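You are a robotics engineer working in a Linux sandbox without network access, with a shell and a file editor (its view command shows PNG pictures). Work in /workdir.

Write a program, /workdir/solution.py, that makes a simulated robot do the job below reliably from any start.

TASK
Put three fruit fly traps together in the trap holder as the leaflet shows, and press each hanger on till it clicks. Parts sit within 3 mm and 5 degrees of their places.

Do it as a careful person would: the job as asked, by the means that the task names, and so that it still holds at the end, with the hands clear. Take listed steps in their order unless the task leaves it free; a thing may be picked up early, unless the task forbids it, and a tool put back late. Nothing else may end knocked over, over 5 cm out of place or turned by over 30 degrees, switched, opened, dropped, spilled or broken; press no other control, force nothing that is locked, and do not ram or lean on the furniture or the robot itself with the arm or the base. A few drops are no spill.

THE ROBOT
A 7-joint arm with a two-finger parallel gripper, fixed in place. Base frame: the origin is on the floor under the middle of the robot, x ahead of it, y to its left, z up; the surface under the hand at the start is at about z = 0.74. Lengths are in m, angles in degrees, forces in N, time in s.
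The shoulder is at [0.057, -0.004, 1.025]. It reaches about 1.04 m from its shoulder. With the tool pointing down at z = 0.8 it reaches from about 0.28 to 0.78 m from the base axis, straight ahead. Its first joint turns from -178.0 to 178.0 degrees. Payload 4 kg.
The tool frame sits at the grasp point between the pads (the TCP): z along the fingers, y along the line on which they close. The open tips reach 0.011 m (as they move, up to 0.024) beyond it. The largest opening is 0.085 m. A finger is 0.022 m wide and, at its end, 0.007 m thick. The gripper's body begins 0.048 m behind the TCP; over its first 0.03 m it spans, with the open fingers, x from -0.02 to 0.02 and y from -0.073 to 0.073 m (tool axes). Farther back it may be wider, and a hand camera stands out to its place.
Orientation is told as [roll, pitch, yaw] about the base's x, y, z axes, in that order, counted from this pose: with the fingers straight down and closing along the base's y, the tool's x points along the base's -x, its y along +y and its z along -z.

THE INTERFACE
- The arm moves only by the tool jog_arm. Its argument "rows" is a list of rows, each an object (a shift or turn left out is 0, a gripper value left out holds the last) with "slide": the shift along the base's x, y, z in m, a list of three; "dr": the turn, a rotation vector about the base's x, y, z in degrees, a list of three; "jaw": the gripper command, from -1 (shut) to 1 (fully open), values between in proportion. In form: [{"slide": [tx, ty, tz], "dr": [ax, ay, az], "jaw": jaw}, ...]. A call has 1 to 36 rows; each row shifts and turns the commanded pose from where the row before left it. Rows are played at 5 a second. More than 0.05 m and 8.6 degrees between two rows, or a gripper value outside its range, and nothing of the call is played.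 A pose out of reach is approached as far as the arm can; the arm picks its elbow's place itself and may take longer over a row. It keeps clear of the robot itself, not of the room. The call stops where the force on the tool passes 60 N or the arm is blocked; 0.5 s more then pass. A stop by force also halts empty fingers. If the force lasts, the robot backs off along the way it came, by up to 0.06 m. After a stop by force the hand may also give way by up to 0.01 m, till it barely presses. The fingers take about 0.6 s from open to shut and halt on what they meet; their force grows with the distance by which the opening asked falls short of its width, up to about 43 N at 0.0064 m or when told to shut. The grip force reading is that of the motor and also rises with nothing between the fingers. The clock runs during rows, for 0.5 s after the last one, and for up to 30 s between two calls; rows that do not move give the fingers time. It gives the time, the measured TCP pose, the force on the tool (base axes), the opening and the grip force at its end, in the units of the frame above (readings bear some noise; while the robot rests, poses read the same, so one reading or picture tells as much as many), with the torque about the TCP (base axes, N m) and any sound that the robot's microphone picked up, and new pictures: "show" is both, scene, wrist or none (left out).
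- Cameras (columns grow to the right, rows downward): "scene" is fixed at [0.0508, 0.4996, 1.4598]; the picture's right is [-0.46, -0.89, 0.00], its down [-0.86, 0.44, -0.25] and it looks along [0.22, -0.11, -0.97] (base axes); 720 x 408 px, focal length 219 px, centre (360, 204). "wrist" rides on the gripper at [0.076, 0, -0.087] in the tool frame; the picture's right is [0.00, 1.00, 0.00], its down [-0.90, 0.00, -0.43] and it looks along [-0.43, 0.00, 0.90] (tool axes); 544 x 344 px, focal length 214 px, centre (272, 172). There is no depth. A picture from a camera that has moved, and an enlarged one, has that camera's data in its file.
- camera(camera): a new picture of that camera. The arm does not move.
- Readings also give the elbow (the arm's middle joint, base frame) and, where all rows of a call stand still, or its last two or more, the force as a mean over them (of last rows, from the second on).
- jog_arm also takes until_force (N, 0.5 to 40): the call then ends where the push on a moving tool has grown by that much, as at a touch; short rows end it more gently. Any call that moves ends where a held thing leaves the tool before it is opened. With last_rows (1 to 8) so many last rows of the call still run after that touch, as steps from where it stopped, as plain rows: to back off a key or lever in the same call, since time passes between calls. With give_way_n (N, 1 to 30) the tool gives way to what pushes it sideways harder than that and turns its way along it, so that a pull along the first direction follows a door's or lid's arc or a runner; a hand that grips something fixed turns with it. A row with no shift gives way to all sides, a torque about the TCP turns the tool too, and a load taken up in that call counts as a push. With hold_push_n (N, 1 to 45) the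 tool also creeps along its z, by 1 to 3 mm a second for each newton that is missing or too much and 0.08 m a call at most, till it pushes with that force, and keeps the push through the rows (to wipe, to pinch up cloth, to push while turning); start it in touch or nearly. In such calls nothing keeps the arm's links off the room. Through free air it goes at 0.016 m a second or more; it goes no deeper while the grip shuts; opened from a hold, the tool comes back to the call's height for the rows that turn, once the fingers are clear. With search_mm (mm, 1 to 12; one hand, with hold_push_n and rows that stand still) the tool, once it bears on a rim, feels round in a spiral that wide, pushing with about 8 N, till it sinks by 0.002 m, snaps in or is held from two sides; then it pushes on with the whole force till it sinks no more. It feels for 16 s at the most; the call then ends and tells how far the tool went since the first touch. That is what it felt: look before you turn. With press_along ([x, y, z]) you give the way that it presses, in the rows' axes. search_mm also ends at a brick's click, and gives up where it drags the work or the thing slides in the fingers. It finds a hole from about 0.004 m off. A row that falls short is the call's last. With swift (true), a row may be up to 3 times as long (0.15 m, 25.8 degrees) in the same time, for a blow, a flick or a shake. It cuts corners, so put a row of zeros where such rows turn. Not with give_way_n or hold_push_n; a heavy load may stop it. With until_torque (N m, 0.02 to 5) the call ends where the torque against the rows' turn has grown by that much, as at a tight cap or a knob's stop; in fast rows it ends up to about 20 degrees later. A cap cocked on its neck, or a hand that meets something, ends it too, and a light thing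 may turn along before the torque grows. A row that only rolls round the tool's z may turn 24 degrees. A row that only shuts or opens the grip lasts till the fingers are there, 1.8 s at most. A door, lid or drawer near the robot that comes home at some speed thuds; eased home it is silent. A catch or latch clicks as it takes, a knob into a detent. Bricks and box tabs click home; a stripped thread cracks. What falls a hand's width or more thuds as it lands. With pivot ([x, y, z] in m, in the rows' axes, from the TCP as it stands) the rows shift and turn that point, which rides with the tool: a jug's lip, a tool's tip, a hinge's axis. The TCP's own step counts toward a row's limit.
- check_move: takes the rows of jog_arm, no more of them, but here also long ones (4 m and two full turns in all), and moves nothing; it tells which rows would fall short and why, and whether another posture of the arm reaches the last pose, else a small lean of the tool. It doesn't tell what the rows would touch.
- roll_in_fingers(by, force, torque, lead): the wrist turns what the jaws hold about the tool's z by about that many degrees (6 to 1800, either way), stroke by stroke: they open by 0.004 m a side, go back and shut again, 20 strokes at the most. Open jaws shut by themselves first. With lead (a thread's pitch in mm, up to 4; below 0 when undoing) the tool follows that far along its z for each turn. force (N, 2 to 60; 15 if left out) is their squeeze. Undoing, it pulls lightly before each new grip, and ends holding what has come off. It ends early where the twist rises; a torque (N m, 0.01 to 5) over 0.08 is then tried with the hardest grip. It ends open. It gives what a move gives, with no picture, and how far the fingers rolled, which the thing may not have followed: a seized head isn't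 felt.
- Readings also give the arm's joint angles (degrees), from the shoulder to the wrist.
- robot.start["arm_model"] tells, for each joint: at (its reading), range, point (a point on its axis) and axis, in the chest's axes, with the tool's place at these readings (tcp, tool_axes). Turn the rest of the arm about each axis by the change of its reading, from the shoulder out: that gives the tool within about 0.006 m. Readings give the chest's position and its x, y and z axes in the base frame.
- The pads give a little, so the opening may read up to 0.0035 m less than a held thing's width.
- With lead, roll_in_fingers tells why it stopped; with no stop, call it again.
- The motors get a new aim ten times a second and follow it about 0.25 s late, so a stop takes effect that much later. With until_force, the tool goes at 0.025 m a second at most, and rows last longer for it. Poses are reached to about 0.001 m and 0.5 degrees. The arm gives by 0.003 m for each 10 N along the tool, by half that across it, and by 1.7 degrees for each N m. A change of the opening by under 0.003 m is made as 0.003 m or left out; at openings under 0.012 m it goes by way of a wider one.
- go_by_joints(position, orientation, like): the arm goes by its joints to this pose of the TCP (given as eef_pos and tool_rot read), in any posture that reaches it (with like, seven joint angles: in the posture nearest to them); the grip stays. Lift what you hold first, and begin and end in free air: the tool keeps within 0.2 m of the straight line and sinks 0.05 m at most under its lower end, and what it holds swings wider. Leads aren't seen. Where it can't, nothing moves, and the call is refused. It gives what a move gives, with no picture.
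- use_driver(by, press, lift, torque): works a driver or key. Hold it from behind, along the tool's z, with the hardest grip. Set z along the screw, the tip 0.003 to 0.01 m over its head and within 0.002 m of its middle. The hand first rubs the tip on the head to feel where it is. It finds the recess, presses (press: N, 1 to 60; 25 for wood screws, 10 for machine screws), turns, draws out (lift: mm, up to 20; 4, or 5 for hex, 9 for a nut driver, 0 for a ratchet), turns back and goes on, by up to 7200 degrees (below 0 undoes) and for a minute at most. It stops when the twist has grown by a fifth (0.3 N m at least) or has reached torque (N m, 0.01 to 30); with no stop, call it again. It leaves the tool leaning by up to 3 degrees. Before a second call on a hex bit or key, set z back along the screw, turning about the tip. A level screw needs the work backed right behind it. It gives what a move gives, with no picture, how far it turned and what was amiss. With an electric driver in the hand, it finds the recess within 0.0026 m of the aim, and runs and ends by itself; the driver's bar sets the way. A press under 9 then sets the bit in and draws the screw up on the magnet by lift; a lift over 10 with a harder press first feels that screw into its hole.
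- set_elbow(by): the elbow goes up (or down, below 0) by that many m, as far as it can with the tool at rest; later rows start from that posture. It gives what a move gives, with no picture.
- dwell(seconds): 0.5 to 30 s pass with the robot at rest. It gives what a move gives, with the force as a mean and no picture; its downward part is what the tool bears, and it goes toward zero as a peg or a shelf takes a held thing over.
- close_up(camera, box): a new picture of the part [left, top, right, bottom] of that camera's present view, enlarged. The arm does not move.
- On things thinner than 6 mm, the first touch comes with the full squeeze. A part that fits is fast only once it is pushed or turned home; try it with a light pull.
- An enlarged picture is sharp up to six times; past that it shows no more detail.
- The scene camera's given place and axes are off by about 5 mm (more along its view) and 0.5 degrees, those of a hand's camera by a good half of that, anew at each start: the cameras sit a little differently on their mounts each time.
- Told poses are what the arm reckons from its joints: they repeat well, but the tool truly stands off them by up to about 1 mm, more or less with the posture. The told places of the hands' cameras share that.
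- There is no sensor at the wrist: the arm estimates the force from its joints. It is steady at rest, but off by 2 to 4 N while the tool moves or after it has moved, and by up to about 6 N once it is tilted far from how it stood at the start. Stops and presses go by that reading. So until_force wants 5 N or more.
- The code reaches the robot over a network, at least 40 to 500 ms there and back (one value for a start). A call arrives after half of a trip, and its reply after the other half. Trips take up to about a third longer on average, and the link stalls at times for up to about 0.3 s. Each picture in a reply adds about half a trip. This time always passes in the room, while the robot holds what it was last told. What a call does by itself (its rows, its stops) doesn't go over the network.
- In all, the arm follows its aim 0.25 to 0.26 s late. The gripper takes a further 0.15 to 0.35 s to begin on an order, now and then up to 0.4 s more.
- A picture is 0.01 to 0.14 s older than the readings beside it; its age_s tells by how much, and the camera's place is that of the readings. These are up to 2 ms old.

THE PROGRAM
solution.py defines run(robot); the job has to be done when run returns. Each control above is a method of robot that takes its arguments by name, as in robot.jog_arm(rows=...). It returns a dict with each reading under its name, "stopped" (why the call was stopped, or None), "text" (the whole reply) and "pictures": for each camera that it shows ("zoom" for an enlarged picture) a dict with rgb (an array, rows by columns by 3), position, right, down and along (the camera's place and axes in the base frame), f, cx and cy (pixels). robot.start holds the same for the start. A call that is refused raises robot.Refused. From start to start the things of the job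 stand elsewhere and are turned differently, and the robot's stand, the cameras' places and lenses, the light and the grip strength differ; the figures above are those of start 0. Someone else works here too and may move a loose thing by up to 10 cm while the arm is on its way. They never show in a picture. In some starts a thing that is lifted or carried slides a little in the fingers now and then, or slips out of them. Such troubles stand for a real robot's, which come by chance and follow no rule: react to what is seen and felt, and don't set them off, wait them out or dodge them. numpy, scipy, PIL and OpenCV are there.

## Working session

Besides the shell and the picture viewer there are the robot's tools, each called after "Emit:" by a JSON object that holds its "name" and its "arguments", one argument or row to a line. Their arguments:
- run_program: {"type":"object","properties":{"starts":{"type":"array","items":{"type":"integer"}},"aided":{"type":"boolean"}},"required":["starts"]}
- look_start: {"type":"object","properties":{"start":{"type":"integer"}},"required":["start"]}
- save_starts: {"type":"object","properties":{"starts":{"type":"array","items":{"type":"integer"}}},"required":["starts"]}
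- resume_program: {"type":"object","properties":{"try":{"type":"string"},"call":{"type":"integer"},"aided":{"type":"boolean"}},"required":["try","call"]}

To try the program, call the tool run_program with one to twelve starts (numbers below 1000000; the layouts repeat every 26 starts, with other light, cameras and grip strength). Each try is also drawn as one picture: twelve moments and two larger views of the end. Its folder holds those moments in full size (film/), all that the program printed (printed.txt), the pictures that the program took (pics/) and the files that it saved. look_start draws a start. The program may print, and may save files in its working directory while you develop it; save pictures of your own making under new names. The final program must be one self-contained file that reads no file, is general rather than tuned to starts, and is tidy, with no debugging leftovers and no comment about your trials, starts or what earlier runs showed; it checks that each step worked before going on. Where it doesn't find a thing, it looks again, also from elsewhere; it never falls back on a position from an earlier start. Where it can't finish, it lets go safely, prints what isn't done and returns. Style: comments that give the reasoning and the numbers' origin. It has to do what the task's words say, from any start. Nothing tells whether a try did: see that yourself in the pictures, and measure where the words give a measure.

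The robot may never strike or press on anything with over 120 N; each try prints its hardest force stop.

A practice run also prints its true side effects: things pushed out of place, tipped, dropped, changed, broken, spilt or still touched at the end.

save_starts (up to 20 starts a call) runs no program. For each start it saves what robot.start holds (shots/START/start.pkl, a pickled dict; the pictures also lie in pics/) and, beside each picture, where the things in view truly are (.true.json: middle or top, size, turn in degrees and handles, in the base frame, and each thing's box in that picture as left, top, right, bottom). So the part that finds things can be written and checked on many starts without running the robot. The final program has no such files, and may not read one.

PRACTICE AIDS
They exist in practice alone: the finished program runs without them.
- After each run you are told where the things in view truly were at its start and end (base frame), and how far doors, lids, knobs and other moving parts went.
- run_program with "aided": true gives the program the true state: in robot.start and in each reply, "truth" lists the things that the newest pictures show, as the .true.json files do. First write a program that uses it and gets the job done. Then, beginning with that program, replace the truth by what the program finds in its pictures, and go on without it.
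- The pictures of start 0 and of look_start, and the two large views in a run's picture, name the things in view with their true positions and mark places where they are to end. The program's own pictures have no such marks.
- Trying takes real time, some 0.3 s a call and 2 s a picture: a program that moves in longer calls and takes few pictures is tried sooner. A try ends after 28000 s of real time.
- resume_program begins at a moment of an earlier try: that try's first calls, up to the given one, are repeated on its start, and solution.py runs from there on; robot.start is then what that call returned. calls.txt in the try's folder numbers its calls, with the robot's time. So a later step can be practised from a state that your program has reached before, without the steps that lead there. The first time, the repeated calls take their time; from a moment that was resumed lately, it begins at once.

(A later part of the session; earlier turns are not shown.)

```bash
cd /workdir && cat src/e_arm.py src/f_plan.py
```

```text
# ---------------------------------------------------------------- the arm

class Arm:
    """Moves the hand and keeps track of the commanded pose.

    The arm sticks within about 1 mm of its aim and rows add up on the aim, not
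    on the measured pose.  So the aim is what is tracked here; it is taken anew
    from the readings only after a call that ended early or fell short.
    """
    ROW_STEP, ROW_TURN = 0.045, 8.0     # just under the interface's limits for a row
    MOST_SWING = 160                    # joint 7 ends at 175 from "camera away from the base"

    def __init__(self, robot):
        self.robot = robot
        self.jaw = 1.0
        self.catch = None       # true after a catch was heard to take, false after one was heard to let go
        self._read(robot.start)
        self.aim = self.pose
        model = robot.start['arm_model']
        points = np.array(model['point'] + [model['tcp']])
        chest = Frame(np.array(robot.start['chest position']), np.array(robot.start['chest axes']).T)
        self.shoulder = chest.out(points[1])
        self.upper, self.fore, self.wrist = (np.linalg.norm(points[b] - points[a])
                                             for a, b in ((1, 3), (3, 5), (5, 7)))

    def _read(self, reply):
        self.reply = reply
        axes = Rotation.from_euler('xyz', reply['tool_rot'], degrees=True).as_matrix() * [-1, 1, -1]
        self.pose = Pose.of(Frame(np.array(reply['eef_pos']), axes))
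        self.opening = reply['opening']
        self.push = reply['force'][2]
        for sound in re.findall('snap|click|pop', str(reply.get('heard'))):
            self.catch = sound != 'pop'

    # Paths run in cylinder coordinates round the shoulder, so that they neither
    # cut through the robot's column nor wind joint 7 past its end.

    def azimuth(self, point):
        return bearing(point - self.shoulder)

    def radius(self, point):
        return apart(point, self.shoulder)

    def swing(self, pose):
        """The hand's heading counted from straight outward: about joint 7's angle."""
        return wrap(pose.heading - self.azimuth(pose.tcp))

    def polar(self, radius, azimuth, z, swing, lean=0.0, roll=0.0):
        return Pose(at_height(self.shoulder + radius * level(azimuth), z), azimuth + swing, lean, roll)

    def path(self, start, goal, step=ROW_STEP, ease=False):
        """The poses after each row from start to goal."""
        a, b = (np.array([self.radius(p.tcp), self.azimuth(p.tcp), p.tcp[2], self.swing(p), p.lean, p.roll])
                for p in (start, goal))
        change = b - a
        change[1] = wrap(change[1])
        length = np.linalg.norm([change[0], np.radians(change[1]) * max(a[0], b[0]), change[2]])
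        angle = np.hypot(abs(change[1] + change[3]) + abs(change[5]), change[4]) + abs(change[5])
        count = max(1, int(np.ceil(max(length / step, angle / self.ROW_TURN) - 1e-6)))
        steps = np.ones(count)
        if ease and count > 1:
            steps = np.r_[0.4, steps[1:], 0.4, 0.2]
        return [self.polar(*(a + change * t)) for t in np.cumsum(steps) / steps.sum()]

    @staticmethod
    def rows(start, poses):
        """Rows through the poses, and the pose they end at: they are rounded so that no remainders add up."""
        rows, frame = [], start.frame
        for pose in poses:
            slide = np.round(pose.tcp - frame.origin, 4)
            dr = np.round(Rotation.from_matrix(pose.frame.axes @ frame.axes.T).as_rotvec(degrees=True), 1)
            frame = Frame(frame.origin + slide, rotvec(np.radians(dr)) @ frame.axes)
            rows.append({'slide': slide.tolist(), 'dr': dr.tolist()})
        return rows, Pose.of(frame)

    def strain(self, pose):
        """How near a pose is to the arm's limits, elbow up: 0 is easy, over 1 is out of reach."""
        finger = pose.frame.axis
        x, y, z = (pose.tcp - self.wrist * finger - self.shoulder).tolist()     # from the shoulder to the wrist
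        out, span = max(math.hypot(x, y), MM), math.hypot(x, y, z)
        dip = arccos((span ** 2 + self.fore ** 2 - self.upper ** 2) / (2 * span * self.fore))
        slope = math.atan2(z, out) - math.radians(dip)                          # of the forearm
        bend = arccos(math.cos(slope) * (finger[0] * x + finger[1] * y) / out + math.sin(slope) * finger[2])
        # Each limit with the distance from it at which it begins to count: the arm stretched out,
        # the elbow folded, the wrist over the shoulder, joint 6 and joint 7 at their ends.
        return max(0.0, 1 - (self.upper + self.fore - 0.004 - span) / 0.04, 1 - (span - 0.24) / 0.05,
                   1 - (out - 0.15) / 0.01, 1 - (113 - bend) / 12, 1 - (self.MOST_SWING - abs(self.swing(pose))) / 40)

    def play(self, poses, **options):
        """Plays rows through these poses; returns why it ended early, or None."""
        for first in range(0, len(poses), 36):
            rows, end = self.rows(self.aim, poses[first:first + 36])
            rows[0]['jaw'] = self.jaw
            try:
                self._read(self.robot.jog_arm(rows=rows, **options))
            except self.robot.Refused as refusal:
                return str(refusal)
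            reason = self.reply['stopped']
            if not reason and 'out of reach' in self.reply['text']:
                reason = 'out of reach'
            self.aim = self.pose if reason else end
            if reason:
                return reason
        return None

    def move(self, *waypoints, step=ROW_STEP):
        """Goes through free air and comes to rest."""
        poses = []
        for start, goal in zip((self.aim,) + waypoints, waypoints):
            poses += self.path(start, goal, step, ease=True)
        reason = self.play(poses + poses[-1:])
        if reason:
            raise Mishap(f'a free move ended early: {reason}')

    def feel(self, goal, force, step=0.004):
        """Goes slowly to the goal; returns why it ended early (a touch), or None."""
        return self.play(self.path(self.aim, goal, step), until_force=force)

    def set_jaws(self, opening):
        """The command is in proportion to the opening; 5 rows cover its delay and travel."""
        jaw = float(np.clip(2 * opening / FULL_OPENING - 1, -1, 1))
        if jaw != self.jaw:
            self.jaw = jaw
            self.play([self.aim] * 5)

    def raise_elbow(self):
        """Turning the hand drags the elbow sideways, which uses up the wrist's range."""
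        if abs(self.reply['joint angles'][2]) > 25:
            with contextlib.suppress(self.robot.Refused):
                self._read(self.robot.set_elbow(by=0.3))



# ---------------------------------------------------------------- room to move

PLAYS = 14 * MM, 7 * MM         # the jaws open this much wider than a part: as a rule, and in a tight place
ALL_ROUND = tuple(range(0, 360, 15))
BACK = 0.06                     # the hand waits this far behind a grip: its tips are then 3 cm from the part
MARGIN = 0.015                  # room kept on the way, for parts that were placed from afar


@dataclass(eq=False)
class Thing:
    shape: Shape
    frame: Frame

    @property
    def middle(self):
        return self.frame.out(self.shape.middle)

    @property
    def points(self):
        return self.frame.out(self.shape.surface)

    @property
    def upright(self):
        return self.frame.tilt < 10

    @property
    def resting(self):
        """Whether it lies on the bare table, rather than on or against something."""
        return any(abs(tilt - self.frame.tilt) < 4 and abs(TABLE + height - self.frame.origin[2]) < 3 * MM
                   for tilt, height in self.shape.rests)

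    @property
    def level(self):
        """Its frame with y level, whatever its turn about its own axis."""
        return Frame(self.frame.origin, turn('z', bearing(self.frame.axis)) @ turn('y', self.frame.tilt))


@dataclass(frozen=True)
class Hold:
    """How the hand holds a part.

    The part's axis crosses the pads at the angle pitch (0: the fingers point along it
    from its top).  The axis's point at height above the foot lies inset behind the
    tips and offset from the pads' middle line.  With a twist of 90 about the fingers,
    the jaws close on the part's two ends instead.
    """
    shape: Shape
    pitch: float
    height: float
    inset: float = 0.0
    offset: float = 0.0
    twist: float = 0.0
    play: float = PLAYS[0]

    @property
    def width(self):
        return self.shape.height if self.twist else self.shape.width

    @property
    def opening(self):
        return self.width + self.play

    def on_part(self):
        axes = turn('y', -self.pitch) @ turn('z', self.twist) * [1, -1, -1]
        return Frame(self.height * UP - axes @ [self.offset, 0, tip_reach(self.width) - self.inset], axes)

    def hand(self, frame, spin):
        """The hand's frame on a part that has this frame, turned about the part's axis by spin."""
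        return Frame(frame.origin, frame.axes @ turn('z', spin)) @ self.on_part

    def clears(self, frame, points):
        """Whether the hand, shut or opened, stays 2 mm from points that lie round the part's axis."""
        hand = self.hand(frame, 0)
        return all(hand_room(points, hand, opening) > 1.9 * MM for opening in (self.width, self.opening))

    @property
    def contact(self):
        """The length over which each pad (22 mm wide) lies on the part."""
        if self.twist:
            return self.inset
        along = np.arange(*self.shape.band, 0.5 * MM) - self.height
        across = self.offset + along * math.sin(math.radians(self.pitch))
        depth = self.inset + along * math.cos(math.radians(self.pitch))
        return 0.5 * MM * np.sum((np.abs(across) < 10.5 * MM) & (depth > 0) & (depth < 30 * MM))

    def cost(self):
        """A long, deep contact and ample play are safest; a hand square to the part needs the least room."""
        short = 1 - min(self.contact, 22 * MM) / (22 * MM)
        shallow = (0.9 - self.inset / (10 * MM)) ** 2 if 60 < abs(self.pitch) < 120 else 0.0
        return short + shallow + abs(wrap(self.pitch, 90)) / 40 + 0.4 * (self.play < PLAYS[0])


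@functools.lru_cache(maxsize=None)
def holds(shape):
    """The firm holds on a part that keep the fingers off its wider portions, best first."""
    low, high = shape.band
    heights = np.arange(max(low, high - 23 * MM) + 0.5 * MM, high - 2 * MM, MM)
    every = [Hold(shape, 0, height) for height in heights]
    for sign in (1, -1):
        # A hand that leans on an upright part has it near the pads' lower corner.
        every += [Hold(shape, sign * pitch, height, 0, -sign * 6 * MM) for pitch in (10, 20, 30) for height in heights]
        every += [Hold(shape, sign * pitch, height, 1.5 * MM) for pitch in (40, 50, 130, 140) for height in heights]
        every += [Hold(shape, sign * pitch, height, inset * MM)
                  for pitch, inset in ((90, 9), (90, 5), (90, 2), (70, 4)) for height in heights[::2]]
        if shape.height + PLAYS[0] < FULL_OPENING:
            every += [Hold(shape, 90, shape.height / 2, inset * MM, offset * MM, sign * 90)
                      for inset, offset in ((9, 0), (5, 0), (4, 6), (4, -6))]
    every += [replace(hold, play=PLAYS[1]) for hold in every]
    wider = shape.surface[np.hypot(*shape.surface[:, :2].T) > shape.width / 2 + MM]
    return sorted((hold for hold in every if hold.twist or (hold.contact > 6.7 * MM and hold.clears(ORIGIN, wider))),
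                  key=lambda hold: hold.cost)


@dataclass(frozen=True, eq=False)
class Site:
    """A part's frame at which the hand is to take or leave it.

    spins: the turns of the hand about the part's axis that will do;
    trap:  the parts round the same axis, whose place is so well known that the hand may come close.
    """
    frame: Frame
    spins: tuple = ALL_ROUND
    trap: tuple = ()


@dataclass(frozen=True)
class Plan:
    cost: float
    hold: Hold
    source: Site
    take: Pose
    target: Site
    leave: Pose


def hand_room(cloud, hand, opening):
    """The least distance of the hand from the points, up to 3 cm; behind the palm 5 mm count for nothing."""
    local = hand.into(cloud)
    local = local[(np.abs(local - [0.02, 0, -0.16]) < [0.11, 0.11, 0.23]).all(axis=1), None]
    if not len(local):
        return 0.03
    boxes = hand_boxes(opening)
    gaps = np.linalg.norm(np.maximum(np.maximum(boxes[:, 0] - local, local - boxes[:, 1]), 0), axis=2).min(axis=0)
    gaps[BOXES_IN_VIEW:] -= 5 * MM
    return min(0.03, gaps.min())


def hand_height(hand, opening):
    """How far the hand stays above the table; behind the palm 8 mm count for nothing."""
    lowest = (hand_boxes(opening) * hand.axes[2]).min(axis=1).sum(axis=1) + hand.origin[2] - TABLE
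    lowest[BOXES_IN_VIEW:] -= 8 * MM
    return lowest.min()


class Scene:
    """What stands where, and how the hand can get at it."""

    def __init__(self, arm, holder, leaflet, outline):
        self.arm, self.holder, self.leaflet, self.outline = arm, holder, leaflet, outline
        self.loose = []
        self.traps = [[] for _ in range(3)]         # the parts put in so far, ring by ring
        self.shunned = []                           # poses at which the hand met something or fell short
        u, v = np.meshgrid(np.linspace(-BOARD[0], BOARD[0], 45), np.linspace(-BOARD[1], BOARD[1], 13))
        fixed = [holder.out(np.c_[u.flat, v.flat, 0 * u.ravel() + BOARD[2]])]
        fixed += [ring.out(RING.surface) for ring in ring_frames(holder)]
        if leaflet is not None:
            # The sheet is placed to about 1 cm, so it is taken as that much nearer and larger.
            u, z = np.meshgrid(np.linspace(-1, 1, 31) * (LEAFLET_HALF_WIDTH + 0.01),
                               np.linspace(0, LEAFLET_HEIGHT + 0.01, 20))
            fixed.append(leaflet.out(np.c_[u.flat, z.ravel() * np.tan(np.radians(LEAFLET_LEAN)) - 0.01, z.flat]))
        self.fixed = np.concatenate(fixed)

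    def things(self):
        return self.loose + sum(self.traps, [])

    def missing(self):
        """The kinds of which fewer than three are accounted for."""
        return [shape for shape in ORDER if sum(thing.shape is shape for thing in self.things()) < 3]

    def due(self, ring):
        """The kind of part that a trap needs next; None once it has all."""
        return (ORDER + (None,))[len(self.traps[ring])]

    def seat(self, shape, ring):
        """The frame that a part is to have in a trap; a hanger's eye then lies along the holder."""
        trap = self.traps[ring]
        foot = trap[0].frame.origin if trap else ring_frames(self.holder)[ring].origin
        return Frame(at_height(foot, TABLE + BOARD[2] + SEAT[shape]), self.holder.axes)

    def side(self, point):
        """1 for a point behind the holder, -1 for one in front of it or beyond its ends."""
        along, back, _ = self.holder.into(point)
        return 1 if back > BOARD[1] and abs(along) < BOARD[0] + 0.08 else -1

    def blocks(self, thing, ring):
        """Whether a loose part reaches over a trap's place."""
        offsets = ring_frames(self.holder)[ring].into(thing.points)
        return np.hypot(offsets[:, 0], offsets[:, 1]).min() < BOWL.radius

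    def cloud(self, without=(), built=()):
        """Points on everything; built: shapes that are taken as already in all three traps."""
        things = [thing for thing in self.things() if thing not in without]
        things += [Thing(shape, self.seat(shape, ring)) for shape in built for ring in range(3)]
        return np.concatenate([self.fixed] + [thing.points for thing in things])

    def future(self, thing, gone=()):
        """Points on everything else as it will stand during this part's own step, less the parts that are gone."""
        step = ORDER.index(thing.shape)
        used = [other for other in self.loose if other.shape in ORDER[:step]]
        return self.cloud([thing, *used, *gone], ORDER[:step + 1])

    def on_table(self, points):
        """Where a loose part's middle can be."""
        allowed = inside(self.outline, points) > 0.015
        if self.leaflet is not None:
            local = self.leaflet.into(points)
            allowed &= (np.abs(local[..., 0]) > LEAFLET_HALF_WIDTH + 0.02) | (local[..., 1] < -0.003)
        return allowed

    def vacant(self, points, shape):
        """Where the middle of a further part of this shape can be."""
        local = np.abs(self.holder.into(points))
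        allowed = self.on_table(points) & ((local[..., 0] > BOARD[0]) | (local[..., 1] > BOARD[1]))
        for thing in self.loose:
            gaps = np.linalg.norm((points - thing.middle)[..., :2], axis=-1)
            allowed &= gaps > 0.8 * (thing.shape.radius + shape.radius)
        return allowed

    def possible(self, thing):
        """Whether a part can be there: over the table, and with nothing else in the core of its body."""
        core = 0.7 * min(thing.shape.radius, thing.shape.middle[2])
        others = np.concatenate([other.points for other in self.loose] + [self.fixed])
        return (self.on_table(thing.middle) and thing.points[:, 2].min() > TABLE - 4 * MM
                and np.linalg.norm(others - thing.middle, axis=1).min() > core
                and all(np.linalg.norm(other.middle - thing.middle) > 2 * core
                        for other in self.things() if other.shape is thing.shape))

    def free_spots(self, thing, count=6):
        """Places on the table within easy reach, with room round them also once the traps stand."""
        grid = plan_grid(self.holder, TABLE, 0.02)
        room = cKDTree(self.cloud([thing], ORDER)[:, :2]).query(grid[..., :2])[0]
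        radius = np.linalg.norm((grid - self.arm.shoulder)[..., :2], axis=2)
        merit = np.minimum(room, 0.11) - 0.04 * np.linalg.norm(grid - thing.middle, axis=2) + 0.05
        merit *= (self.on_table(grid) & (inside(self.outline, grid) > 0.04 + thing.shape.radius)
                  & (radius > 0.36) & (radius < 0.64) & (room > thing.shape.radius + 0.025))
        return peaks(merit, grid, 0.07, 0, count)

    def approaches(self, hold, site):
        """(cost, spin) for each spin that the arm can reach, cheapest first."""
        arm, options = self.arm, []
        for spin in site.spins:
            hand = hold.hand(site.frame, spin)
            slant, pose = 180 - hand.tilt, Pose.of(hand)
            if slant > 75 or arm.strain(pose) > 0.9:
                continue
            strain = max(map(arm.strain, (pose, pose.shifted(BACK * UP), pose.backed(BACK))))
            swing = arm.swing(pose)
            effort = abs(swing - arm.swing(arm.aim)) / 1200 + (swing / 350) ** 2 + abs(pose.roll) / 60
            effort += max(0.0, slant - 52) / 12     # a hand that lies flat sweeps over much of the table
            effort += 2 * sum(apart(pose.tcp, other.tcp) < 0.02 and abs(wrap(pose.heading - other.heading)) < 25
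                              for other in self.shunned)
            if strain < 0.9:
                options.append((1.5 * strain ** 2 + effort, spin))
        return sorted(options)

    def access(self, hold, site, options, cloud, limit):
        """(cost, pose) of the best of the options with room for the hand; no pose if none costs under limit."""
        best = limit, None
        if site.trap and not hold.clears(site.frame, np.concatenate([thing.points for thing in site.trap])):
            return best
        for cost, spin in options:
            if cost >= best[0]:
                break
            hand = hold.hand(site.frame, spin)
            if hand_height(hand, hold.width) < 1.9 * MM or hand_height(hand, hold.opening) < MM:
                continue
            room = hand_room(cloud, hand, hold.opening)
            if room > 2.5 * MM:     # also on the way in, and on the way up
                room = min(room, *(hand_room(cloud, hand.shifted(by), hold.opening)
                                   for by in (-0.03 * hand.axis, 0.03 * UP)))
                cost += 1.5 * max(0.0, 1 - room / 0.018) ** 2
                if room > 2.5 * MM and cost < best[0]:
                    best = cost, Pose.of(hand)
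        return best

    def ease(self, thing, cloud):
        """The cost of the best way to pick a part up at all."""
        site = Site(thing.level)
        plan = self.plan(thing.shape, site, [site], cloud)
        return 0.5 * (plan.cost + plan.hold.cost) if plan else np.inf

    def plan(self, shape, source, targets, cloud, limit=np.inf):
        """The cheapest way to bring a part from a source to one of the targets; None if none costs under limit."""
        best, known, sites = None, {}, [source] + targets
        near = {site: cloud[np.linalg.norm(cloud - site.frame.origin, axis=1) < 0.42] for site in sites}
        for hold in holds(shape):
            if hold.cost >= limit:
                break
            if (hold.pitch, hold.twist) not in known:       # the reach hardly depends on the rest of the hold
                known[hold.pitch, hold.twist] = {site: self.approaches(hold, site) for site in near}
            options = known[hold.pitch, hold.twist]
            least = min((options[site][0][0] for site in targets if options[site]), default=np.inf)
            if least == np.inf:
                continue
            first, take = self.access(hold, source, options[source], near[source], limit - hold.cost - least)
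            for site in targets if take else ():
                second, leave = self.access(hold, site, options[site], near[site], limit - hold.cost - first)
                if leave:
                    limit = hold.cost + first + second
                    best = Plan(limit, hold, source, take, site, leave)
        return best

    def route(self, goal, opening, held=None):
        """Waypoints to the goal: to a height, across and to the goal's height, as low as leaves room.

        held is a Thing in the hand's axes.  It is kept over the table and carried low, where a fall
        does least harm.  The arm may also draw in: far out it can't rise much, and so it gets round things.
        """
        arm, cloud = self.arm, self.cloud()

        def room(pose):
            hand = pose.frame
            gaps = [hand_room(cloud, hand, opening), hand_height(hand, opening)]
            if held:
                part = Thing(held.shape, hand @ held.frame)
                gaps += [held.shape.distance(part.frame.into(cloud)).min(), part.points[:, 2].min() - TABLE]
            return min(gaps)

        def from_edge(pose):
            return min(0.05, inside(self.outline, pose.tcp)) if held else 0.05

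        def raised(pose, z, limit):
            return arm.polar(min(arm.radius(pose.tcp), limit), arm.azimuth(pose.tcp), z, arm.swing(pose),
                             pose.lean, pose.roll)

        start = arm.aim
        margins = min(MARGIN, room(start) - 2 * MM), MARGIN, min(MARGIN, room(goal) - 2 * MM)
        most = max(1.0, arm.strain(start), arm.strain(goal)) + 0.01
        edge = min(from_edge(start), from_edge(goal)) - 0.01
        lowest = (min if held else max)(start.tcp[2], goal.tcp[2])
        for z in np.arange(lowest, max(1.16, start.tcp[2] + 0.01), 0.02):
            for limit in (1.0, 0.76, 0.7, 0.62, 0.54, 0.47, 0.4):
                way = [raised(start, z, limit), raised(goal, z, limit), goal]
                legs = [arm.path(a, b, 0.02) for a, b in zip([start] + way, way)]
                if all(arm.strain(pose) < most and from_edge(pose) > edge for leg in legs for pose in leg) and \
                        all(room(pose) > margin for leg, margin in zip(legs, margins) for pose in leg):
                    return way
        return None
```

```bash
cd /workdir && cat src/g_eyes.py
```

```text
# ---------------------------------------------------------------- looking round

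class Eyes:
    """Takes the wrist camera round and keeps the scene up to date."""
    HIGH, LOW = 1.06, 0.98      # TCP heights for wide and for close looks; the traps reach 0.905
    # Quality of a fit.  Bare places get under 0.25, so FOUND will do where a part is expected.
    FOUND = 0.36
    # A part that leans on something gets up to about these if it is taken as resting on the table.
    SURE = {BOWL: 0.52, CAGE: 0.7, PLUG: 0.7, DOME: 0.44, HANGER: 0.6}
    # From afar the edges are less sharp, and shadows can pass for a dome or a hanger.
    SURE_AFAR = {BOWL: 0.5, CAGE: 0.5, PLUG: 0.5, DOME: 0.45, HANGER: 0.64}
    # The share of a part's edges that shows it to be in its seat.
    SEATED = {BOWL: 0.38, CAGE: 0.65, PLUG: 0.65, DOME: 0.47, HANGER: 0.7}

    def __init__(self, robot, arm):
        self.robot, self.arm = robot, arm
        self.focal = robot.start['pictures']['wrist']['f']
        self.mount = np.zeros(6)
        self.scene = self.tint = None
        self.last_seen = {}     # for each kind of part, where one was last lost from the hand or from sight
        self.in_vain = collections.Counter()    # for each kind, the searches that ended with one still missing

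    def look(self, point=None, half=None):
        """A wrist picture: the whole view, or enlarged to half a height of half round a point."""
        if point is None:
            picture = self.robot.camera(camera='wrist')['pictures']['wrist']
        else:
            local = (self.arm.pose.frame @ CAMERA).into(point)
            extent = np.clip(self.focal * half / local[2] / WRIST_SIZE[1], 1 / 12, 1 / 2) * WRIST_SIZE
            middle = np.clip(WRIST_SIZE / 2 + self.focal * local[:2] / local[2], extent, WRIST_SIZE - extent)
            box = np.round(np.r_[middle - extent, middle + extent]).astype(int).tolist()
            picture = self.robot.close_up(camera='wrist', box=box)['pictures']['zoom']
        return View(picture, self.arm.opening, self.mount)

    def close_look(self, shape, place):
        return self.look(place, 0.035 + shape.height / 2.4)

    def travel(self, goal, held=None):
        """Goes to a pose by a free way; before the scene is known, all poses are above the parts."""
        way = self.scene.route(goal, self.arm.opening, held) if self.scene else [goal]
        if way is None:
            raise Mishap('no free way was found')
        self.arm.move(*way, step=0.03 if held else Arm.ROW_STEP)
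        self.arm.raise_elbow()

    def look_from(self, pose, point=None, half=None):
        """A picture from a pose, or from as near to it as the arm got."""
        with contextlib.suppress(Mishap):
            self.travel(pose)
        return self.look(point, half)

    def inspect(self, shape, place, swing=None):
        """A close look at a place, with the camera 5 cm from straight above it."""
        arm = self.arm
        swing = math.copysign(80, arm.swing(arm.aim)) if swing is None else swing
        for radius in (0.64, 0.58, 0.52, 0.46):
            pose = arm.polar(np.clip(arm.radius(place), 0.34, radius), arm.azimuth(place), self.LOW, swing)
            pose = pose.shifted(-0.03 * level(pose.heading))
            if hand_room(self.scene.fixed, pose.frame, arm.opening) > 0.025:
                break
        with contextlib.suppress(Mishap):
            self.travel(pose)
        return self.close_look(shape, place)

    def circle(self, shape, place):
        """Close looks at a place from above it and from 12 cm to its sides and its front."""
        arm = self.arm
        radius, views = np.clip(arm.radius(place), 0.4, 0.6), []
        for nearer, aside, swing in ((0, -0.05, -90), (0.15, 0, 0), (0.05, 0, 0), (0, 0.05, 90)):
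            pose = arm.polar(max(radius - nearer, 0.33), arm.azimuth(place) + math.degrees(aside / radius), self.LOW, swing)
            if nearer > 0.1:
                pose = replace(pose, lean=25)       # or the place would lie beyond the picture's top
            views.append(self.look_from(pose, at_height(place, TABLE + 0.045), 0.055 + shape.height / 2.4))
        return views

    def sweep(self, azimuths, radius=0.52):
        """Wide views from high above, begun at the nearer end."""
        arm, azimuths = self.arm, np.clip(azimuths, -97, 97)    # farther round stands the robot's own mast
        if abs(azimuths[-1] - arm.azimuth(arm.aim.tcp)) < abs(azimuths[0] - arm.azimuth(arm.aim.tcp)):
            azimuths = azimuths[::-1]
        swing = math.copysign(90, arm.swing(arm.aim))
        return [self.look_from(arm.polar(radius, azimuth, self.HIGH, swing)) for azimuth in azimuths]

    def sweep_table(self, holder, shift=0, radius=0.52):
        """Six views 22 degrees apart cover the table, 0.6 m to either side of the holder."""
        return self.sweep(self.arm.azimuth(holder.origin) + shift + np.arange(-55, 56, 22), radius)

    def holder_guesses(self):
        """Where the start's pictures show the holder, and then a sweep round the robot."""
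        pictures = self.robot.start['pictures']
        yield find_holder(View(pictures['scene']))
        yield find_holder(View(pictures['wrist'], self.arm.opening))
        for azimuth in (0, 35, 70, -35, -70):
            yield find_holder(self.sweep([azimuth])[0])

    def explore(self):
        """Finds the holder, the camera's mount, the table, the leaflet and the parts."""
        arm = self.arm
        for guess in self.holder_guesses():
            if guess is None:
                continue
            wide, close = self.sweep_table(guess), []
            side = math.copysign(1, arm.swing(arm.aim))
            for along, swing, z in ((-0.1, 120, 0.93), (0.1, 40, 0.98), (-0.1, -40, 0.98), (0.1, -120, 0.93)):
                over = guess.out([along, 0, 0])
                pose = arm.polar(min(arm.radius(over), 0.62), arm.azimuth(over), z, side * swing)
                close.append(self.look_from(pose, guess.out([0.62 * along, 0, 0.02]), 0.09))
            mount, holder, found = calibrate(close, guess)
            if found > 0.6:
                break
        else:
            raise Failure('the holder was not found')
        self.mount = mount
        for view in wide:
            view.remount(mount)
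        self.tint = table_tint(wide, holder)
        self.scene = Scene(arm, holder, find_leaflet(wide, self.tint, holder), find_table(wide, self.tint, holder))
        self.take_stock(wide, untouched=True)
        if self.scene.missing():
            self.survey()

    def survey(self):
        """Looks the table over anew; while a part is missing, also from other places."""
        for shift, radius in ((0, 0.52), (11, 0.42), (-8, 0.62)):
            views = self.sweep_table(self.scene.holder, shift, radius)
            self.take_stock(views)
            for shape in self.sought():
                self.hunt(shape, views)
            if not self.sought():
                break
        self.in_vain.update(self.sought())

    def sought(self):
        """The missing kinds that have not been given up after two searches."""
        return [shape for shape in self.scene.missing() if self.in_vain[shape] < 2]

    def colours(self, views, shape):
        """For each view, what looks like this kind of part and is none of those that are known."""
        colours = [evidence(view, shape, self.tint) for view in views]
        for (view, colour), thing in itertools.product(zip(views, colours), self.scene.things()):
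            if thing.shape is shape:
                colour[cv2.dilate(view.silhouette(shape, thing.frame).astype(np.uint8), np.ones((3, 3))) > 0] = 0
        return colours

    def take_stock(self, views, untouched=False):
        """Lists the parts that rest on the table, tall ones first.

        A part that may have fallen can lie anyhow, so each one in a new place gets a close look.
        """
        scene = self.scene
        before, scene.loose = scene.loose, []
        doubtful = []
        for shape in (BOWL, DOME, CAGE, PLUG, HANGER):
            unsure = []
            colours = [evidence(view, shape, self.tint) for view in views]
            for place in likely_places(views, colours, shape, scene.holder, lambda at: scene.vacant(at, shape)):
                if shape not in scene.missing():
                    break
                view = max(views, key=lambda v: v.shows(place + 0.02 * np.r_[np.eye(3), -np.eye(3)]).mean()
                           + 0.3 * abs(unit(place - v.camera.origin)[2]))
                known = [old for old in before if old.shape is shape and apart(old.middle, place) < 0.015]
                # Parts are laid out upright, and hangers on their side.
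                tilt = known[0].frame.tilt if known else 90 if shape is HANGER else 0
                thing, quality = self.identify(view, shape, place, tilt)
                unmoved = known and known[0].resting and apart(known[0].middle, thing.middle) < 4 * MM
                if (unmoved and quality > self.FOUND) or (untouched and quality > self.SURE_AFAR[shape]):
                    self.enlist(thing)
                else:
                    unsure.append((quality, place))
            doubtful += [(shape, place) for _, place in sorted(unsure, key=lambda pair: -pair[0])[:5]]
        for shape, place in doubtful:
            if shape in scene.missing() and scene.vacant(place, shape):
                thing, quality = self.identify(self.inspect(shape, place), shape, place, 0, any_way=True)
                if quality > self.SURE[shape]:
                    self.enlist(thing)

    def hunt(self, shape, views):
        """Looks for a part that has fallen into its seat, or lies on or against something."""
        scene = self.scene
        for ring in range(3):
            if scene.due(ring) is shape and shape in scene.missing():
                self.admit(self.inspect(shape, scene.seat(shape, ring).out(shape.middle)), shape, ring)
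        places = likely_places(views, self.colours(views, shape), shape, scene.holder, scene.on_table)[:3]
        if shape in self.last_seen:
            places.insert(0 if shape.clear else 1, self.last_seen[shape])
        for place in places:
            if shape in scene.missing():
                close = self.circle(shape, place)
                fits = [fit for fit in locate(close, self.colours(close, shape), shape, place)
                        if fit[1] > self.FOUND and scene.possible(Thing(shape, fit[0]))]
                if fits:
                    scene.loose.append(Thing(shape, best_of(fits)[0]))

    def enlist(self, thing):
        if self.scene.possible(thing):
            self.scene.loose.append(thing)

    def identify(self, view, shape, place, tilt, any_way=False):
        """Fits a part that rests near a place at about this tilt, or in any way; returns it and the quality."""
        colour = evidence(view, shape, self.tint)
        rests = sorted(shape.rests, key=lambda rest: abs(rest[0] - tilt))[:None if any_way else 1]
        frame, quality = best_of([recognise(view, colour, shape, place, rest) for rest in rests])
        return Thing(shape, frame), quality

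    def confirm(self, thing):
        """Measures a loose part anew from where the hand is; false if it is no longer there."""
        shape = thing.shape
        view = self.close_look(shape, thing.middle)
        colour = evidence(view, shape, self.tint)
        if thing.resting:
            seen, quality = self.identify(view, shape, thing.middle, thing.frame.tilt, any_way=True)
            frame, quality = best_of([(seen.frame, quality), settle(view, colour, shape, thing.frame)])
        else:
            fit = refine([view], shape, thing.frame, np.eye(3), (1.5, 1.5, 0.5, 1, 1, 1))
            frame, quality = judge([view], [colour], shape, *fit)
        as_expected = apart(frame.out(shape.middle), thing.middle) < 4 * MM and abs(frame.tilt - thing.frame.tilt) < 5
        thing.frame = frame
        return quality > (self.FOUND - 0.06 if as_expected else self.SURE[shape])

    def admit(self, view, shape, ring):
        """Counts a part to a trap if the view shows it in its seat there."""
        seat = self.scene.seat(shape, ring)
        # A bowl has 4 mm of play in its ring; the other parts are on the stem, but may have stuck higher up.
        frames = [seat.turned(turn('z', spin), seat.origin) for spin in spins(shape, 15)]
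        frame = search([view], shape, frames, lattice(FLAT, (4 if shape is BOWL else 1) * MM, MM), MM)[0]
        freedom = (2, 2, 0.5) if shape is BOWL else (1, 1, 1.5)
        frame, found = refine([view], shape, frame, np.eye(3), freedom + (0, 0, 8 if shape is HANGER else 0))
        _, quality = judge([view], [evidence(view, shape, self.tint)], shape, frame, found)
        seated = found > self.SEATED[shape] and quality > self.FOUND and np.abs(frame.origin - seat.origin).max() < 4.5 * MM
        if seated:
            self.scene.traps[ring].append(Thing(shape, Frame(at_height(frame.origin, seat.origin[2]), frame.axes)))
        return seated
```

```bash
cd /workdir && cat src/h_job.py
```

```text
# ---------------------------------------------------------------- the job

class Job:
    TOUCH = 7.0                 # N; the force reading wanders by up to 4 N while the arm moves
    PRESS = 35.0                # N; push fits take up to 30 N
    AWKWARD = 1.2               # the cost of a pick-up with about 5 mm of room round the fingers
    # The task allows 3 mm and 5 degrees, and the camera measures to about 1 mm and 1.5 degrees.
    OFF_CENTRE, OFF_LINE = 2 * MM, 3.0

    def __init__(self, robot):
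        self.arm = Arm(robot)
        self.eyes = Eyes(robot, self.arm)
        self.held = None                # a Thing whose frame is in the hand's axes
        self.plan = None                # the plan by which it was taken
        self.upset = False              # a mishap has happened since the last look round
        self.clicked = [False] * 3      # for each ring, whether its hanger has clicked

    @property
    def scene(self):
        return self.eyes.scene

    def do(self):
        self.persist(self.eyes.explore)
        for shape in ORDER if self.scene else ():
            self.persist(self.make_room, shape)
            for ring in range(3):
                self.persist(self.build, shape, ring)
        with contextlib.suppress(Mishap):
            self.free_hand()
            self.eyes.travel(self.arm.polar(0.45, self.arm.azimuth(self.arm.aim.tcp), Eyes.HIGH, 0))
        self.report()

    def persist(self, step, *arguments):
        """Does a step; after a mishap it frees the hand, looks round and tries anew."""
        for _ in range(8):
            try:
                if self.upset and self.scene:
                    self.free_hand()
                    self.eyes.survey()
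                self.upset = False
                return step(*arguments)
            except Mishap as mishap:
                print(f'Looking again, since {mishap}.')
                self.upset = True
            except Failure as failure:
                print(f'Leaving a step undone, since {failure}.')
                return

    def build(self, shape, ring):
        """One step of the leaflet on one trap.  The last step ends with mending what is still wrong."""
        self.add(shape, ring)
        for _ in range(4):
            if self.scene.due(ring) or not self.fault(ring):
                break
            if self.clicked[ring]:
                self.straighten(ring)
            else:
                self.press_from_above(ring)

    def fault(self, ring):
        """What is wrong with a trap that has all its parts, or None."""
        holder, hanger = self.scene.holder, self.scene.traps[ring][-1].frame
        if not self.clicked[ring]:
            return 'its hanger has not clicked'
        if apart(hanger.origin, ring_frames(holder)[ring].origin) > self.OFF_CENTRE:
            return 'it stands off the middle of its ring'
        if abs(wrap(bearing(hanger.axes[:, 0]) - bearing(holder.axes[:, 0]), 180)) > self.OFF_LINE:
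            return "its hanger's eye does not lie along the holder"
        return None

    def report(self):
        faults = []
        for ring in range(3):
            lacking = ORDER[len(self.scene.traps[ring]) if self.scene else 0:]
            fault = 'it lacks its ' + ', '.join(shape.name for shape in lacking) if lacking else self.fault(ring)
            if fault:
                faults.append(f'Trap {ring + 1} is not done: {fault}.')
        print('\n'.join(faults) or 'All three traps are together, and each hanger has clicked.')

    # -------- choosing

    def plan_seat(self, thing, ring):
        """A plan that takes a part straight into a trap, or None."""
        scene, shape = self.scene, thing.shape
        if not thing.upright:
            return None
        if shape is HANGER:     # the hand keeps its angle to the eye, which is best measured edge on
            choices = [((spin, spin + 180),) * 2 for spin in (0, 45, 135, 90)]
        else:                   # the camera faces the stem, or looks along the holder, as the part comes up to it
            side = 0 if shape is BOWL else scene.side(thing.middle)
            choices = [(ALL_ROUND, tuple(spin for spin in ALL_ROUND if side * level(spin)[1] < 0.01))]
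        trap = tuple(scene.traps[ring])
        seat, cloud = scene.seat(shape, ring).shifted(SLIDE.get(shape, 0) * UP), scene.cloud((thing,) + trap)
        plans = (scene.plan(shape, Site(thing.frame, taking), [Site(seat, leaving, trap)], cloud)
                 for taking, leaving in choices)
        return next(filter(None, plans), None)

    def plan_stand(self, thing, spots, cloud):
        targets = [Site(Frame(spot + STAND_GAP.get(thing.shape, 0) * UP, np.eye(3))) for spot in spots]
        return self.scene.plan(thing.shape, Site(thing.level), targets, cloud)

    def plan_table(self, thing):
        """A plan that puts a part on a free spot: upright, or else lying so that it can be stood up from there."""
        scene, shape = self.scene, thing.shape
        spots, cloud = scene.free_spots(thing), scene.cloud([thing])
        plan = self.plan_stand(thing, spots, cloud)
        if plan or thing.upright:
            return plan
        later, anyhow = scene.future(thing), []
        for spot in spots:
            lying = [Site(resting_frame(shape, spot, shape.rests[1], heading)) for heading in range(0, 360, 45)]
            chances = {site: self.plan_stand(Thing(shape, site.frame), [spot], later) for site in lying}
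            handy = sorted(filter(chances.get, lying), key=lambda site: chances[site].cost)[:3]
            if plan := scene.plan(shape, Site(thing.level), handy, cloud):
                return plan
            anyhow += lying
        return scene.plan(shape, Site(thing.level), anyhow, cloud)

    @staticmethod
    def handiest(things, planner):
        """The part for which the planner has the best plan, or None."""
        plans = [(planner(thing), thing) for thing in things]
        plans = [(round(plan.target.frame.tilt), plan.cost, k) for k, (plan, _) in enumerate(plans) if plan]
        return things[min(plans)[2]] if plans else None

    def in_the_way(self, things):
        """The loose part near these that is the easiest to move off, or None."""
        neighbours = [other for other in self.scene.loose
                      if other not in things and any(apart(other.middle, thing.middle) < 0.13 for thing in things)]
        return self.handiest(neighbours, self.plan_table)

    def make_room(self, next_shape):
        """Moves the parts of later steps that the hand could hardly get at once the traps have grown."""
        scene = self.scene
        for thing in [thing for thing in scene.loose if ORDER.index(thing.shape) > ORDER.index(next_shape)]:
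            # Its loose neighbours do not count, since those can still be moved then.
            later = scene.ease(thing, scene.future(thing, scene.loose))
            if later > self.AWKWARD and later > scene.ease(thing, scene.cloud(scene.loose)) + 0.2:
                if not self.plan_table(thing) and (neighbour := self.in_the_way([thing])):
                    self.shift(neighbour)
                if self.plan_table(thing):
                    self.shift(thing)

    def add(self, shape, ring):
        """Puts the handiest part of a kind into a trap, after standing it up or clearing the way if need be."""
        scene, to_seat = self.scene, functools.partial(self.plan_seat, ring=ring)
        for _ in range(8):
            if scene.due(ring) is not shape:
                return
            things = [thing for thing in scene.loose if thing.shape is shape]
            if not things:
                raise (Mishap if shape in self.eyes.sought() else Failure)(f'no further {shape.name} was found')
            things = [thing for thing in things if scene.blocks(thing, ring)] or things
            if thing := self.handiest(things, to_seat):
                self.take(thing, to_seat)
                return self.fit(ring)
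            thing = self.handiest(things, self.plan_table) or self.in_the_way(things)
            if not thing:
                raise Failure(f'the hand cannot get at a {shape.name}')
            self.shift(thing)
        raise Failure(f'no {shape.name} would stand ready')

    # -------- handling

    def shift(self, thing):
        self.take(thing, self.plan_table)
        self.set_down(self.plan.leave, self.plan.target.frame)

    @contextlib.contextmanager
    def attempt(self, pose):
        """If a move to or from this pose goes wrong, later plans prefer other ways."""
        try:
            yield
        except Mishap:
            self.scene.shunned.append(pose)
            raise

    def take(self, thing, planner):
        """Picks a part up by the planner's plan, after a look from just behind the grip."""
        arm, shape = self.arm, thing.shape
        for looks in range(4):
            plan = planner(thing)
            if plan is None:
                raise Mishap(f'the hand cannot get at the {shape.name} as it lies')
            arm.set_jaws(plan.hold.opening)
            ready = plan.take.backed(BACK)
            if looks and np.linalg.norm(ready.tcp - arm.aim.tcp) < 0.012 and \
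                    abs(wrap(ready.heading - arm.aim.heading)) < 20:
                break
            with self.attempt(plan.take):
                self.eyes.travel(ready)
            if not self.eyes.confirm(thing):
                self.scene.loose.remove(thing)
                self.eyes.last_seen[shape] = thing.middle
                raise Mishap(f'the {shape.name} is no longer where it was')
        self.scene.loose.remove(thing)
        self.grip(thing, plan)
        arm.move(plan.take.shifted(0.025 * UP), step=0.01)

    def grip(self, thing, plan):
        """Shuts the jaws on a part with their full force, from just behind the grip."""
        arm, shape, ready = self.arm, thing.shape, plan.take.backed(BACK)
        self.eyes.last_seen[shape] = thing.middle
        with self.attempt(plan.take):
            arm.move(ready)
            if arm.feel(plan.take, self.TOUCH):
                arm.move(ready)
                raise Mishap(f'the hand met something on its way to the {shape.name}')
            arm.set_jaws(0)
            if not self.spans(plan.hold):
                arm.set_jaws(plan.hold.opening)
                arm.move(ready)
                raise Mishap(f'the jaws did not close on the {shape.name} as they should')
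        in_hand = arm.pose.frame.inverse() @ thing.frame
        # The closing jaws have centred the part between them.
        off_centre = in_hand.out(plan.hold.height * UP)[1]
        self.held, self.plan = Thing(shape, in_hand.shifted([0, -off_centre, 0])), plan

    def spans(self, hold):
        """Whether the jaws stand at the width of a hold; the pads give by up to 3.5 mm."""
        return -4 * MM < self.arm.opening - hold.width < 2 * MM

    def holding(self):
        return self.held is not None and self.spans(self.plan.hold)

    def check_grip(self):
        if not self.holding():
            raise Mishap(f'the {self.held.shape.name} slipped in the fingers')

    def gauge(self):
        """Measures how the held part sits in the hand."""
        self.check_grip()
        shape = self.held.shape
        view = self.eyes.close_look(shape, self.arm.pose.frame.out(self.held.middle))
        hand = view.tool
        expected = hand @ self.held.frame
        # Between flat pads it can slide along them and turn about the line on which they close.
        turned = [expected.turned(rotvec(angle * hand.axes[:, 1]), hand.origin)
                  for angle in np.radians(np.arange(-30, 31, 5))]
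        slid = search([view], shape, turned, lattice(hand.axes.T[::2], 0.015, 1.5 * MM), 1.5 * MM)[0]
        freedom = 2, 0.5, 2, 0.7, 2, 6 if shape is HANGER else 0
        stayed, moved = (refine([view], shape, frame, hand.axes, freedom) for frame in (expected, slid))
        frame, found = moved if moved[1] > stayed[1] + 0.08 else stayed
        if found < 0.3:
            raise Mishap(f'the {shape.name} does not sit in the hand as it should')
        self.held.frame = hand.inverse() @ frame

    def placing(self, target, align=False):
        """The hand's pose that brings the held part to a frame, with the least turning.

        align: a hanger's eye is also turned into the frame's xz plane.
        """
        part = self.arm.pose.frame @ self.held.frame
        axes = Rotation.align_vectors(target.axis, part.axis)[0].as_matrix() @ part.axes
        if align:
            axes = turn('z', wrap(bearing(target.axes[:, 0]) - bearing(axes[:, 0]), 180)) @ axes
        return Pose.of(Frame(target.origin, axes) @ self.held.frame.inverse())

    def let_go(self):
        if self.held:
            self.held = None
            self.arm.set_jaws(self.plan.hold.opening)

    def set_down(self, pose, target):
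        """Puts the held part on the table at a frame, where the hand will have about this pose."""
        arm, shape = self.arm, self.held.shape
        self.eyes.travel(pose.shifted(0.04 * UP), self.held)
        self.gauge()
        down = self.placing(target)
        down = down.shifted(max(0.0, MM - hand_height(down.frame, arm.opening)) * UP)
        arm.move(down.shifted(0.015 * UP))
        if arm.feel(down, self.TOUCH, 0.003) and arm.pose.tcp[2] > down.tcp[2] + 4 * MM:
            self.scene.shunned.append(pose)
            raise Mishap(f'the {shape.name} did not get down to the table')
        placed = Thing(shape, down.frame @ self.held.frame)
        if placed.upright:
            placed.frame = Frame(at_height(placed.frame.origin, TABLE), placed.frame.axes)
        self.scene.loose.append(placed)
        self.let_go()
        arm.move(arm.aim.backed(BACK), step=0.02)

    def free_hand(self):
        """Puts a part that is still in the jaws back where it came from, or else down where the hand is."""
        arm, plan = self.arm, self.plan
        if self.holding():
            with contextlib.suppress(Mishap):
                self.set_down(plan.take, plan.source.frame)
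        if self.held and arm.opening > 2 * MM:
            # It is not known how it sits, as when a hanger has slid till the jaws caught its eye.
            dangling = Thing(self.held.shape, self.held.frame.shifted([0, 0, 0.02]))
            with contextlib.suppress(Mishap):
                self.eyes.travel(plan.take.shifted(0.05 * UP), dangling)
            arm.feel(arm.aim.shifted(min(0.0, plan.take.tcp[2] - arm.aim.tcp[2]) * UP), self.TOUCH, 0.003)
        if self.held:
            self.eyes.last_seen[self.held.shape] = arm.pose.frame.out(self.held.middle)
            if arm.opening > 2 * MM:
                self.let_go()
            self.held = None
            arm.move(arm.aim.shifted(0.03 * UP), step=0.02)

    # -------- building

    def hovers(self, ready):
        """Poses from which to measure the held part, before it goes to the pose ready over its seat.

        Beside the holder a part that slips falls clear of the open trap.  Close to the
        stem the two are measured better against each other, which serves for further tries.
        """
        shape, scene = self.held.shape, self.scene
        if shape is BOWL:
            return [ready] * 3
        outward = scene.side(self.plan.source.frame.origin) * scene.holder.axes[:, 1]
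        beside = ready.shifted((BOARD[1] + shape.radius + MARGIN + 2 * MM) * outward)
        close = ready.shifted(-(shape.radius + 8 * MM) * level(ready.heading))
        return [beside] * int(self.arm.strain(beside) < 0.9) + [close] * 3

    def fit(self, ring):
        """Lowers the held part into its ring, or threads it onto the stem."""
        arm, shape, seat = self.arm, self.held.shape, self.plan.target.frame
        entry = (TABLE + RING.height if shape is BOWL else TABLE + BOARD[2] + BOWL.height) - seat.origin[2]
        clear = (entry + MARGIN + 2 * MM) * UP
        hovers = self.hovers(self.plan.leave.shifted(clear))
        for number, hover in enumerate(hovers, 1):
            self.eyes.travel(hover, self.held)
            self.gauge()
            if shape is not BOWL:
                bowl = self.scene.traps[ring][0].frame
                view = self.eyes.look(bowl.out((BOWL.height - 0.01) * UP), 0.03)
                stem, found = refine([view], STEM, bowl, np.eye(3), (1.5, 1.5, 0.3, 0, 0, 0))
                if found < 0.45 and number < len(hovers):
                    continue
                seat = Frame(at_height(stem.origin, seat.origin[2]), seat.axes)
            down = self.placing(seat, align=shape is HANGER)
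            arm.move(down.shifted(clear), down.shifted((entry + 4 * MM) * UP))
            self.check_grip()
            # An unclicked hanger stands 2 mm above its seat.
            if self.lower(down.shifted(3 * MM * UP) if shape is HANGER else down, down.shifted(clear)):
                break
        else:
            raise Mishap(f'the {shape.name} would not go down to its seat')
        if shape is HANGER and self.holding():
            self.press()
        self.leave_trap(shape, ring)

    def lower(self, down, back):
        """Feels the way down to a pose, the first 12 mm at half speed; if held up, it goes back and returns false.

        A part that slips here is left to find its seat: the jaws may have shut on the stem, and must not lift that.
        """
        arm = self.arm
        entered = down.shifted(max(0.0, arm.aim.tcp[2] - down.tcp[2] - 0.012) * UP)
        stopped = arm.feel(entered, self.TOUCH, 0.002) or arm.feel(down, self.TOUCH)
        if not stopped or arm.pose.tcp[2] < down.tcp[2] + 3 * MM or not self.holding():
            return True
        with contextlib.suppress(Mishap):
            arm.move(back)
        return not self.holding()

    def press(self):
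        """Pushes down on a hanger till it clicks, by 8 mm at most.  The arm is springy: a step adds about 3 N."""
        arm, start = self.arm, self.arm.pose.tcp[2]
        for _ in range(20):
            if arm.catch or arm.push > self.PRESS or arm.pose.tcp[2] < start - 8 * MM:
                break
            if arm.play([arm.aim.shifted(-2 * MM * UP)] * 2):
                break
        arm.play(arm.path(arm.aim, arm.pose, 0.005) + [arm.pose] * 2)     # takes the push off before the jaws open

    def leave_trap(self, shape, ring):
        """Lets go, rises till the tips are 2 cm above a finished trap, and checks the part's seat."""
        arm, scene = self.arm, self.scene
        del scene.traps[ring][ORDER.index(shape):]
        self.eyes.last_seen[shape] = middle = scene.seat(shape, ring).out(shape.middle)
        self.let_go()
        if arm.catch is not None:
            self.clicked[ring], arm.catch = arm.catch, None
        top = TABLE + BOARD[2] + SEAT[HANGER] + HANGER.height
        arm.move(arm.aim.shifted((top + 0.02 + tip_reach(arm.opening) - arm.aim.tcp[2]) * UP), step=0.02)
        if not self.eyes.admit(self.eyes.close_look(shape, middle), shape, ring):
            raise Mishap(f'the {shape.name} does not sit as it should')

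    def press_from_above(self, ring):
        """Presses a hanger on by the top of its eye with the shut fingertips, which cannot slide on it."""
        arm, hanger = self.arm, self.scene.traps[ring][-1].frame
        top = hanger.out((HANGER.height + 2 * MM) * UP)
        heading = arm.azimuth(top) + wrap(bearing(hanger.axes[:, 0]) - arm.azimuth(top), 180)
        upright = Pose(top, heading).backed(tip_reach(0)).frame
        for lean in (0, 10, 20):        # far out the fingers have to point away from the robot
            touch = Pose.of(upright.turned(rotvec(math.radians(lean) * level(arm.azimuth(top) - 90)), top))
            if arm.strain(touch.shifted(0.03 * UP)) < 0.9:
                break
        arm.set_jaws(0)
        self.eyes.travel(touch.shifted(0.025 * UP))
        arm.feel(touch, self.TOUCH, 0.003)
        self.press()
        self.leave_trap(HANGER, ring)

    def straighten(self, ring):
        """Centres and turns a trap by its clicked hanger, on which it hangs when that is lifted by 1 mm."""
        arm, scene, trap = self.arm, self.scene, self.scene.traps[ring]
        site = Site(trap[-1].frame, (0, 180), tuple(trap[:-1]))
        plan = scene.plan(HANGER, site, [site], scene.cloud(trap))
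        if plan is None:
            raise Failure('the hand cannot get at a hanger on its trap')
        arm.set_jaws(plan.hold.opening)
        self.eyes.travel(plan.take.backed(BACK))
        self.grip(trap[-1], plan)
        with contextlib.suppress(Mishap):       # come what may, the trap is let go of in its ring
            self.gauge()
            foot = at_height(ring_frames(scene.holder)[ring].origin, arm.pose.frame.out(self.held.frame.origin)[2])
            down = self.placing(Frame(foot, scene.holder.axes), align=True)
            arm.move(arm.aim.shifted(MM * UP), down.shifted(MM * UP), down)
        self.leave_trap(HANGER, ring)


def run(robot):
    Job(robot).do()
```

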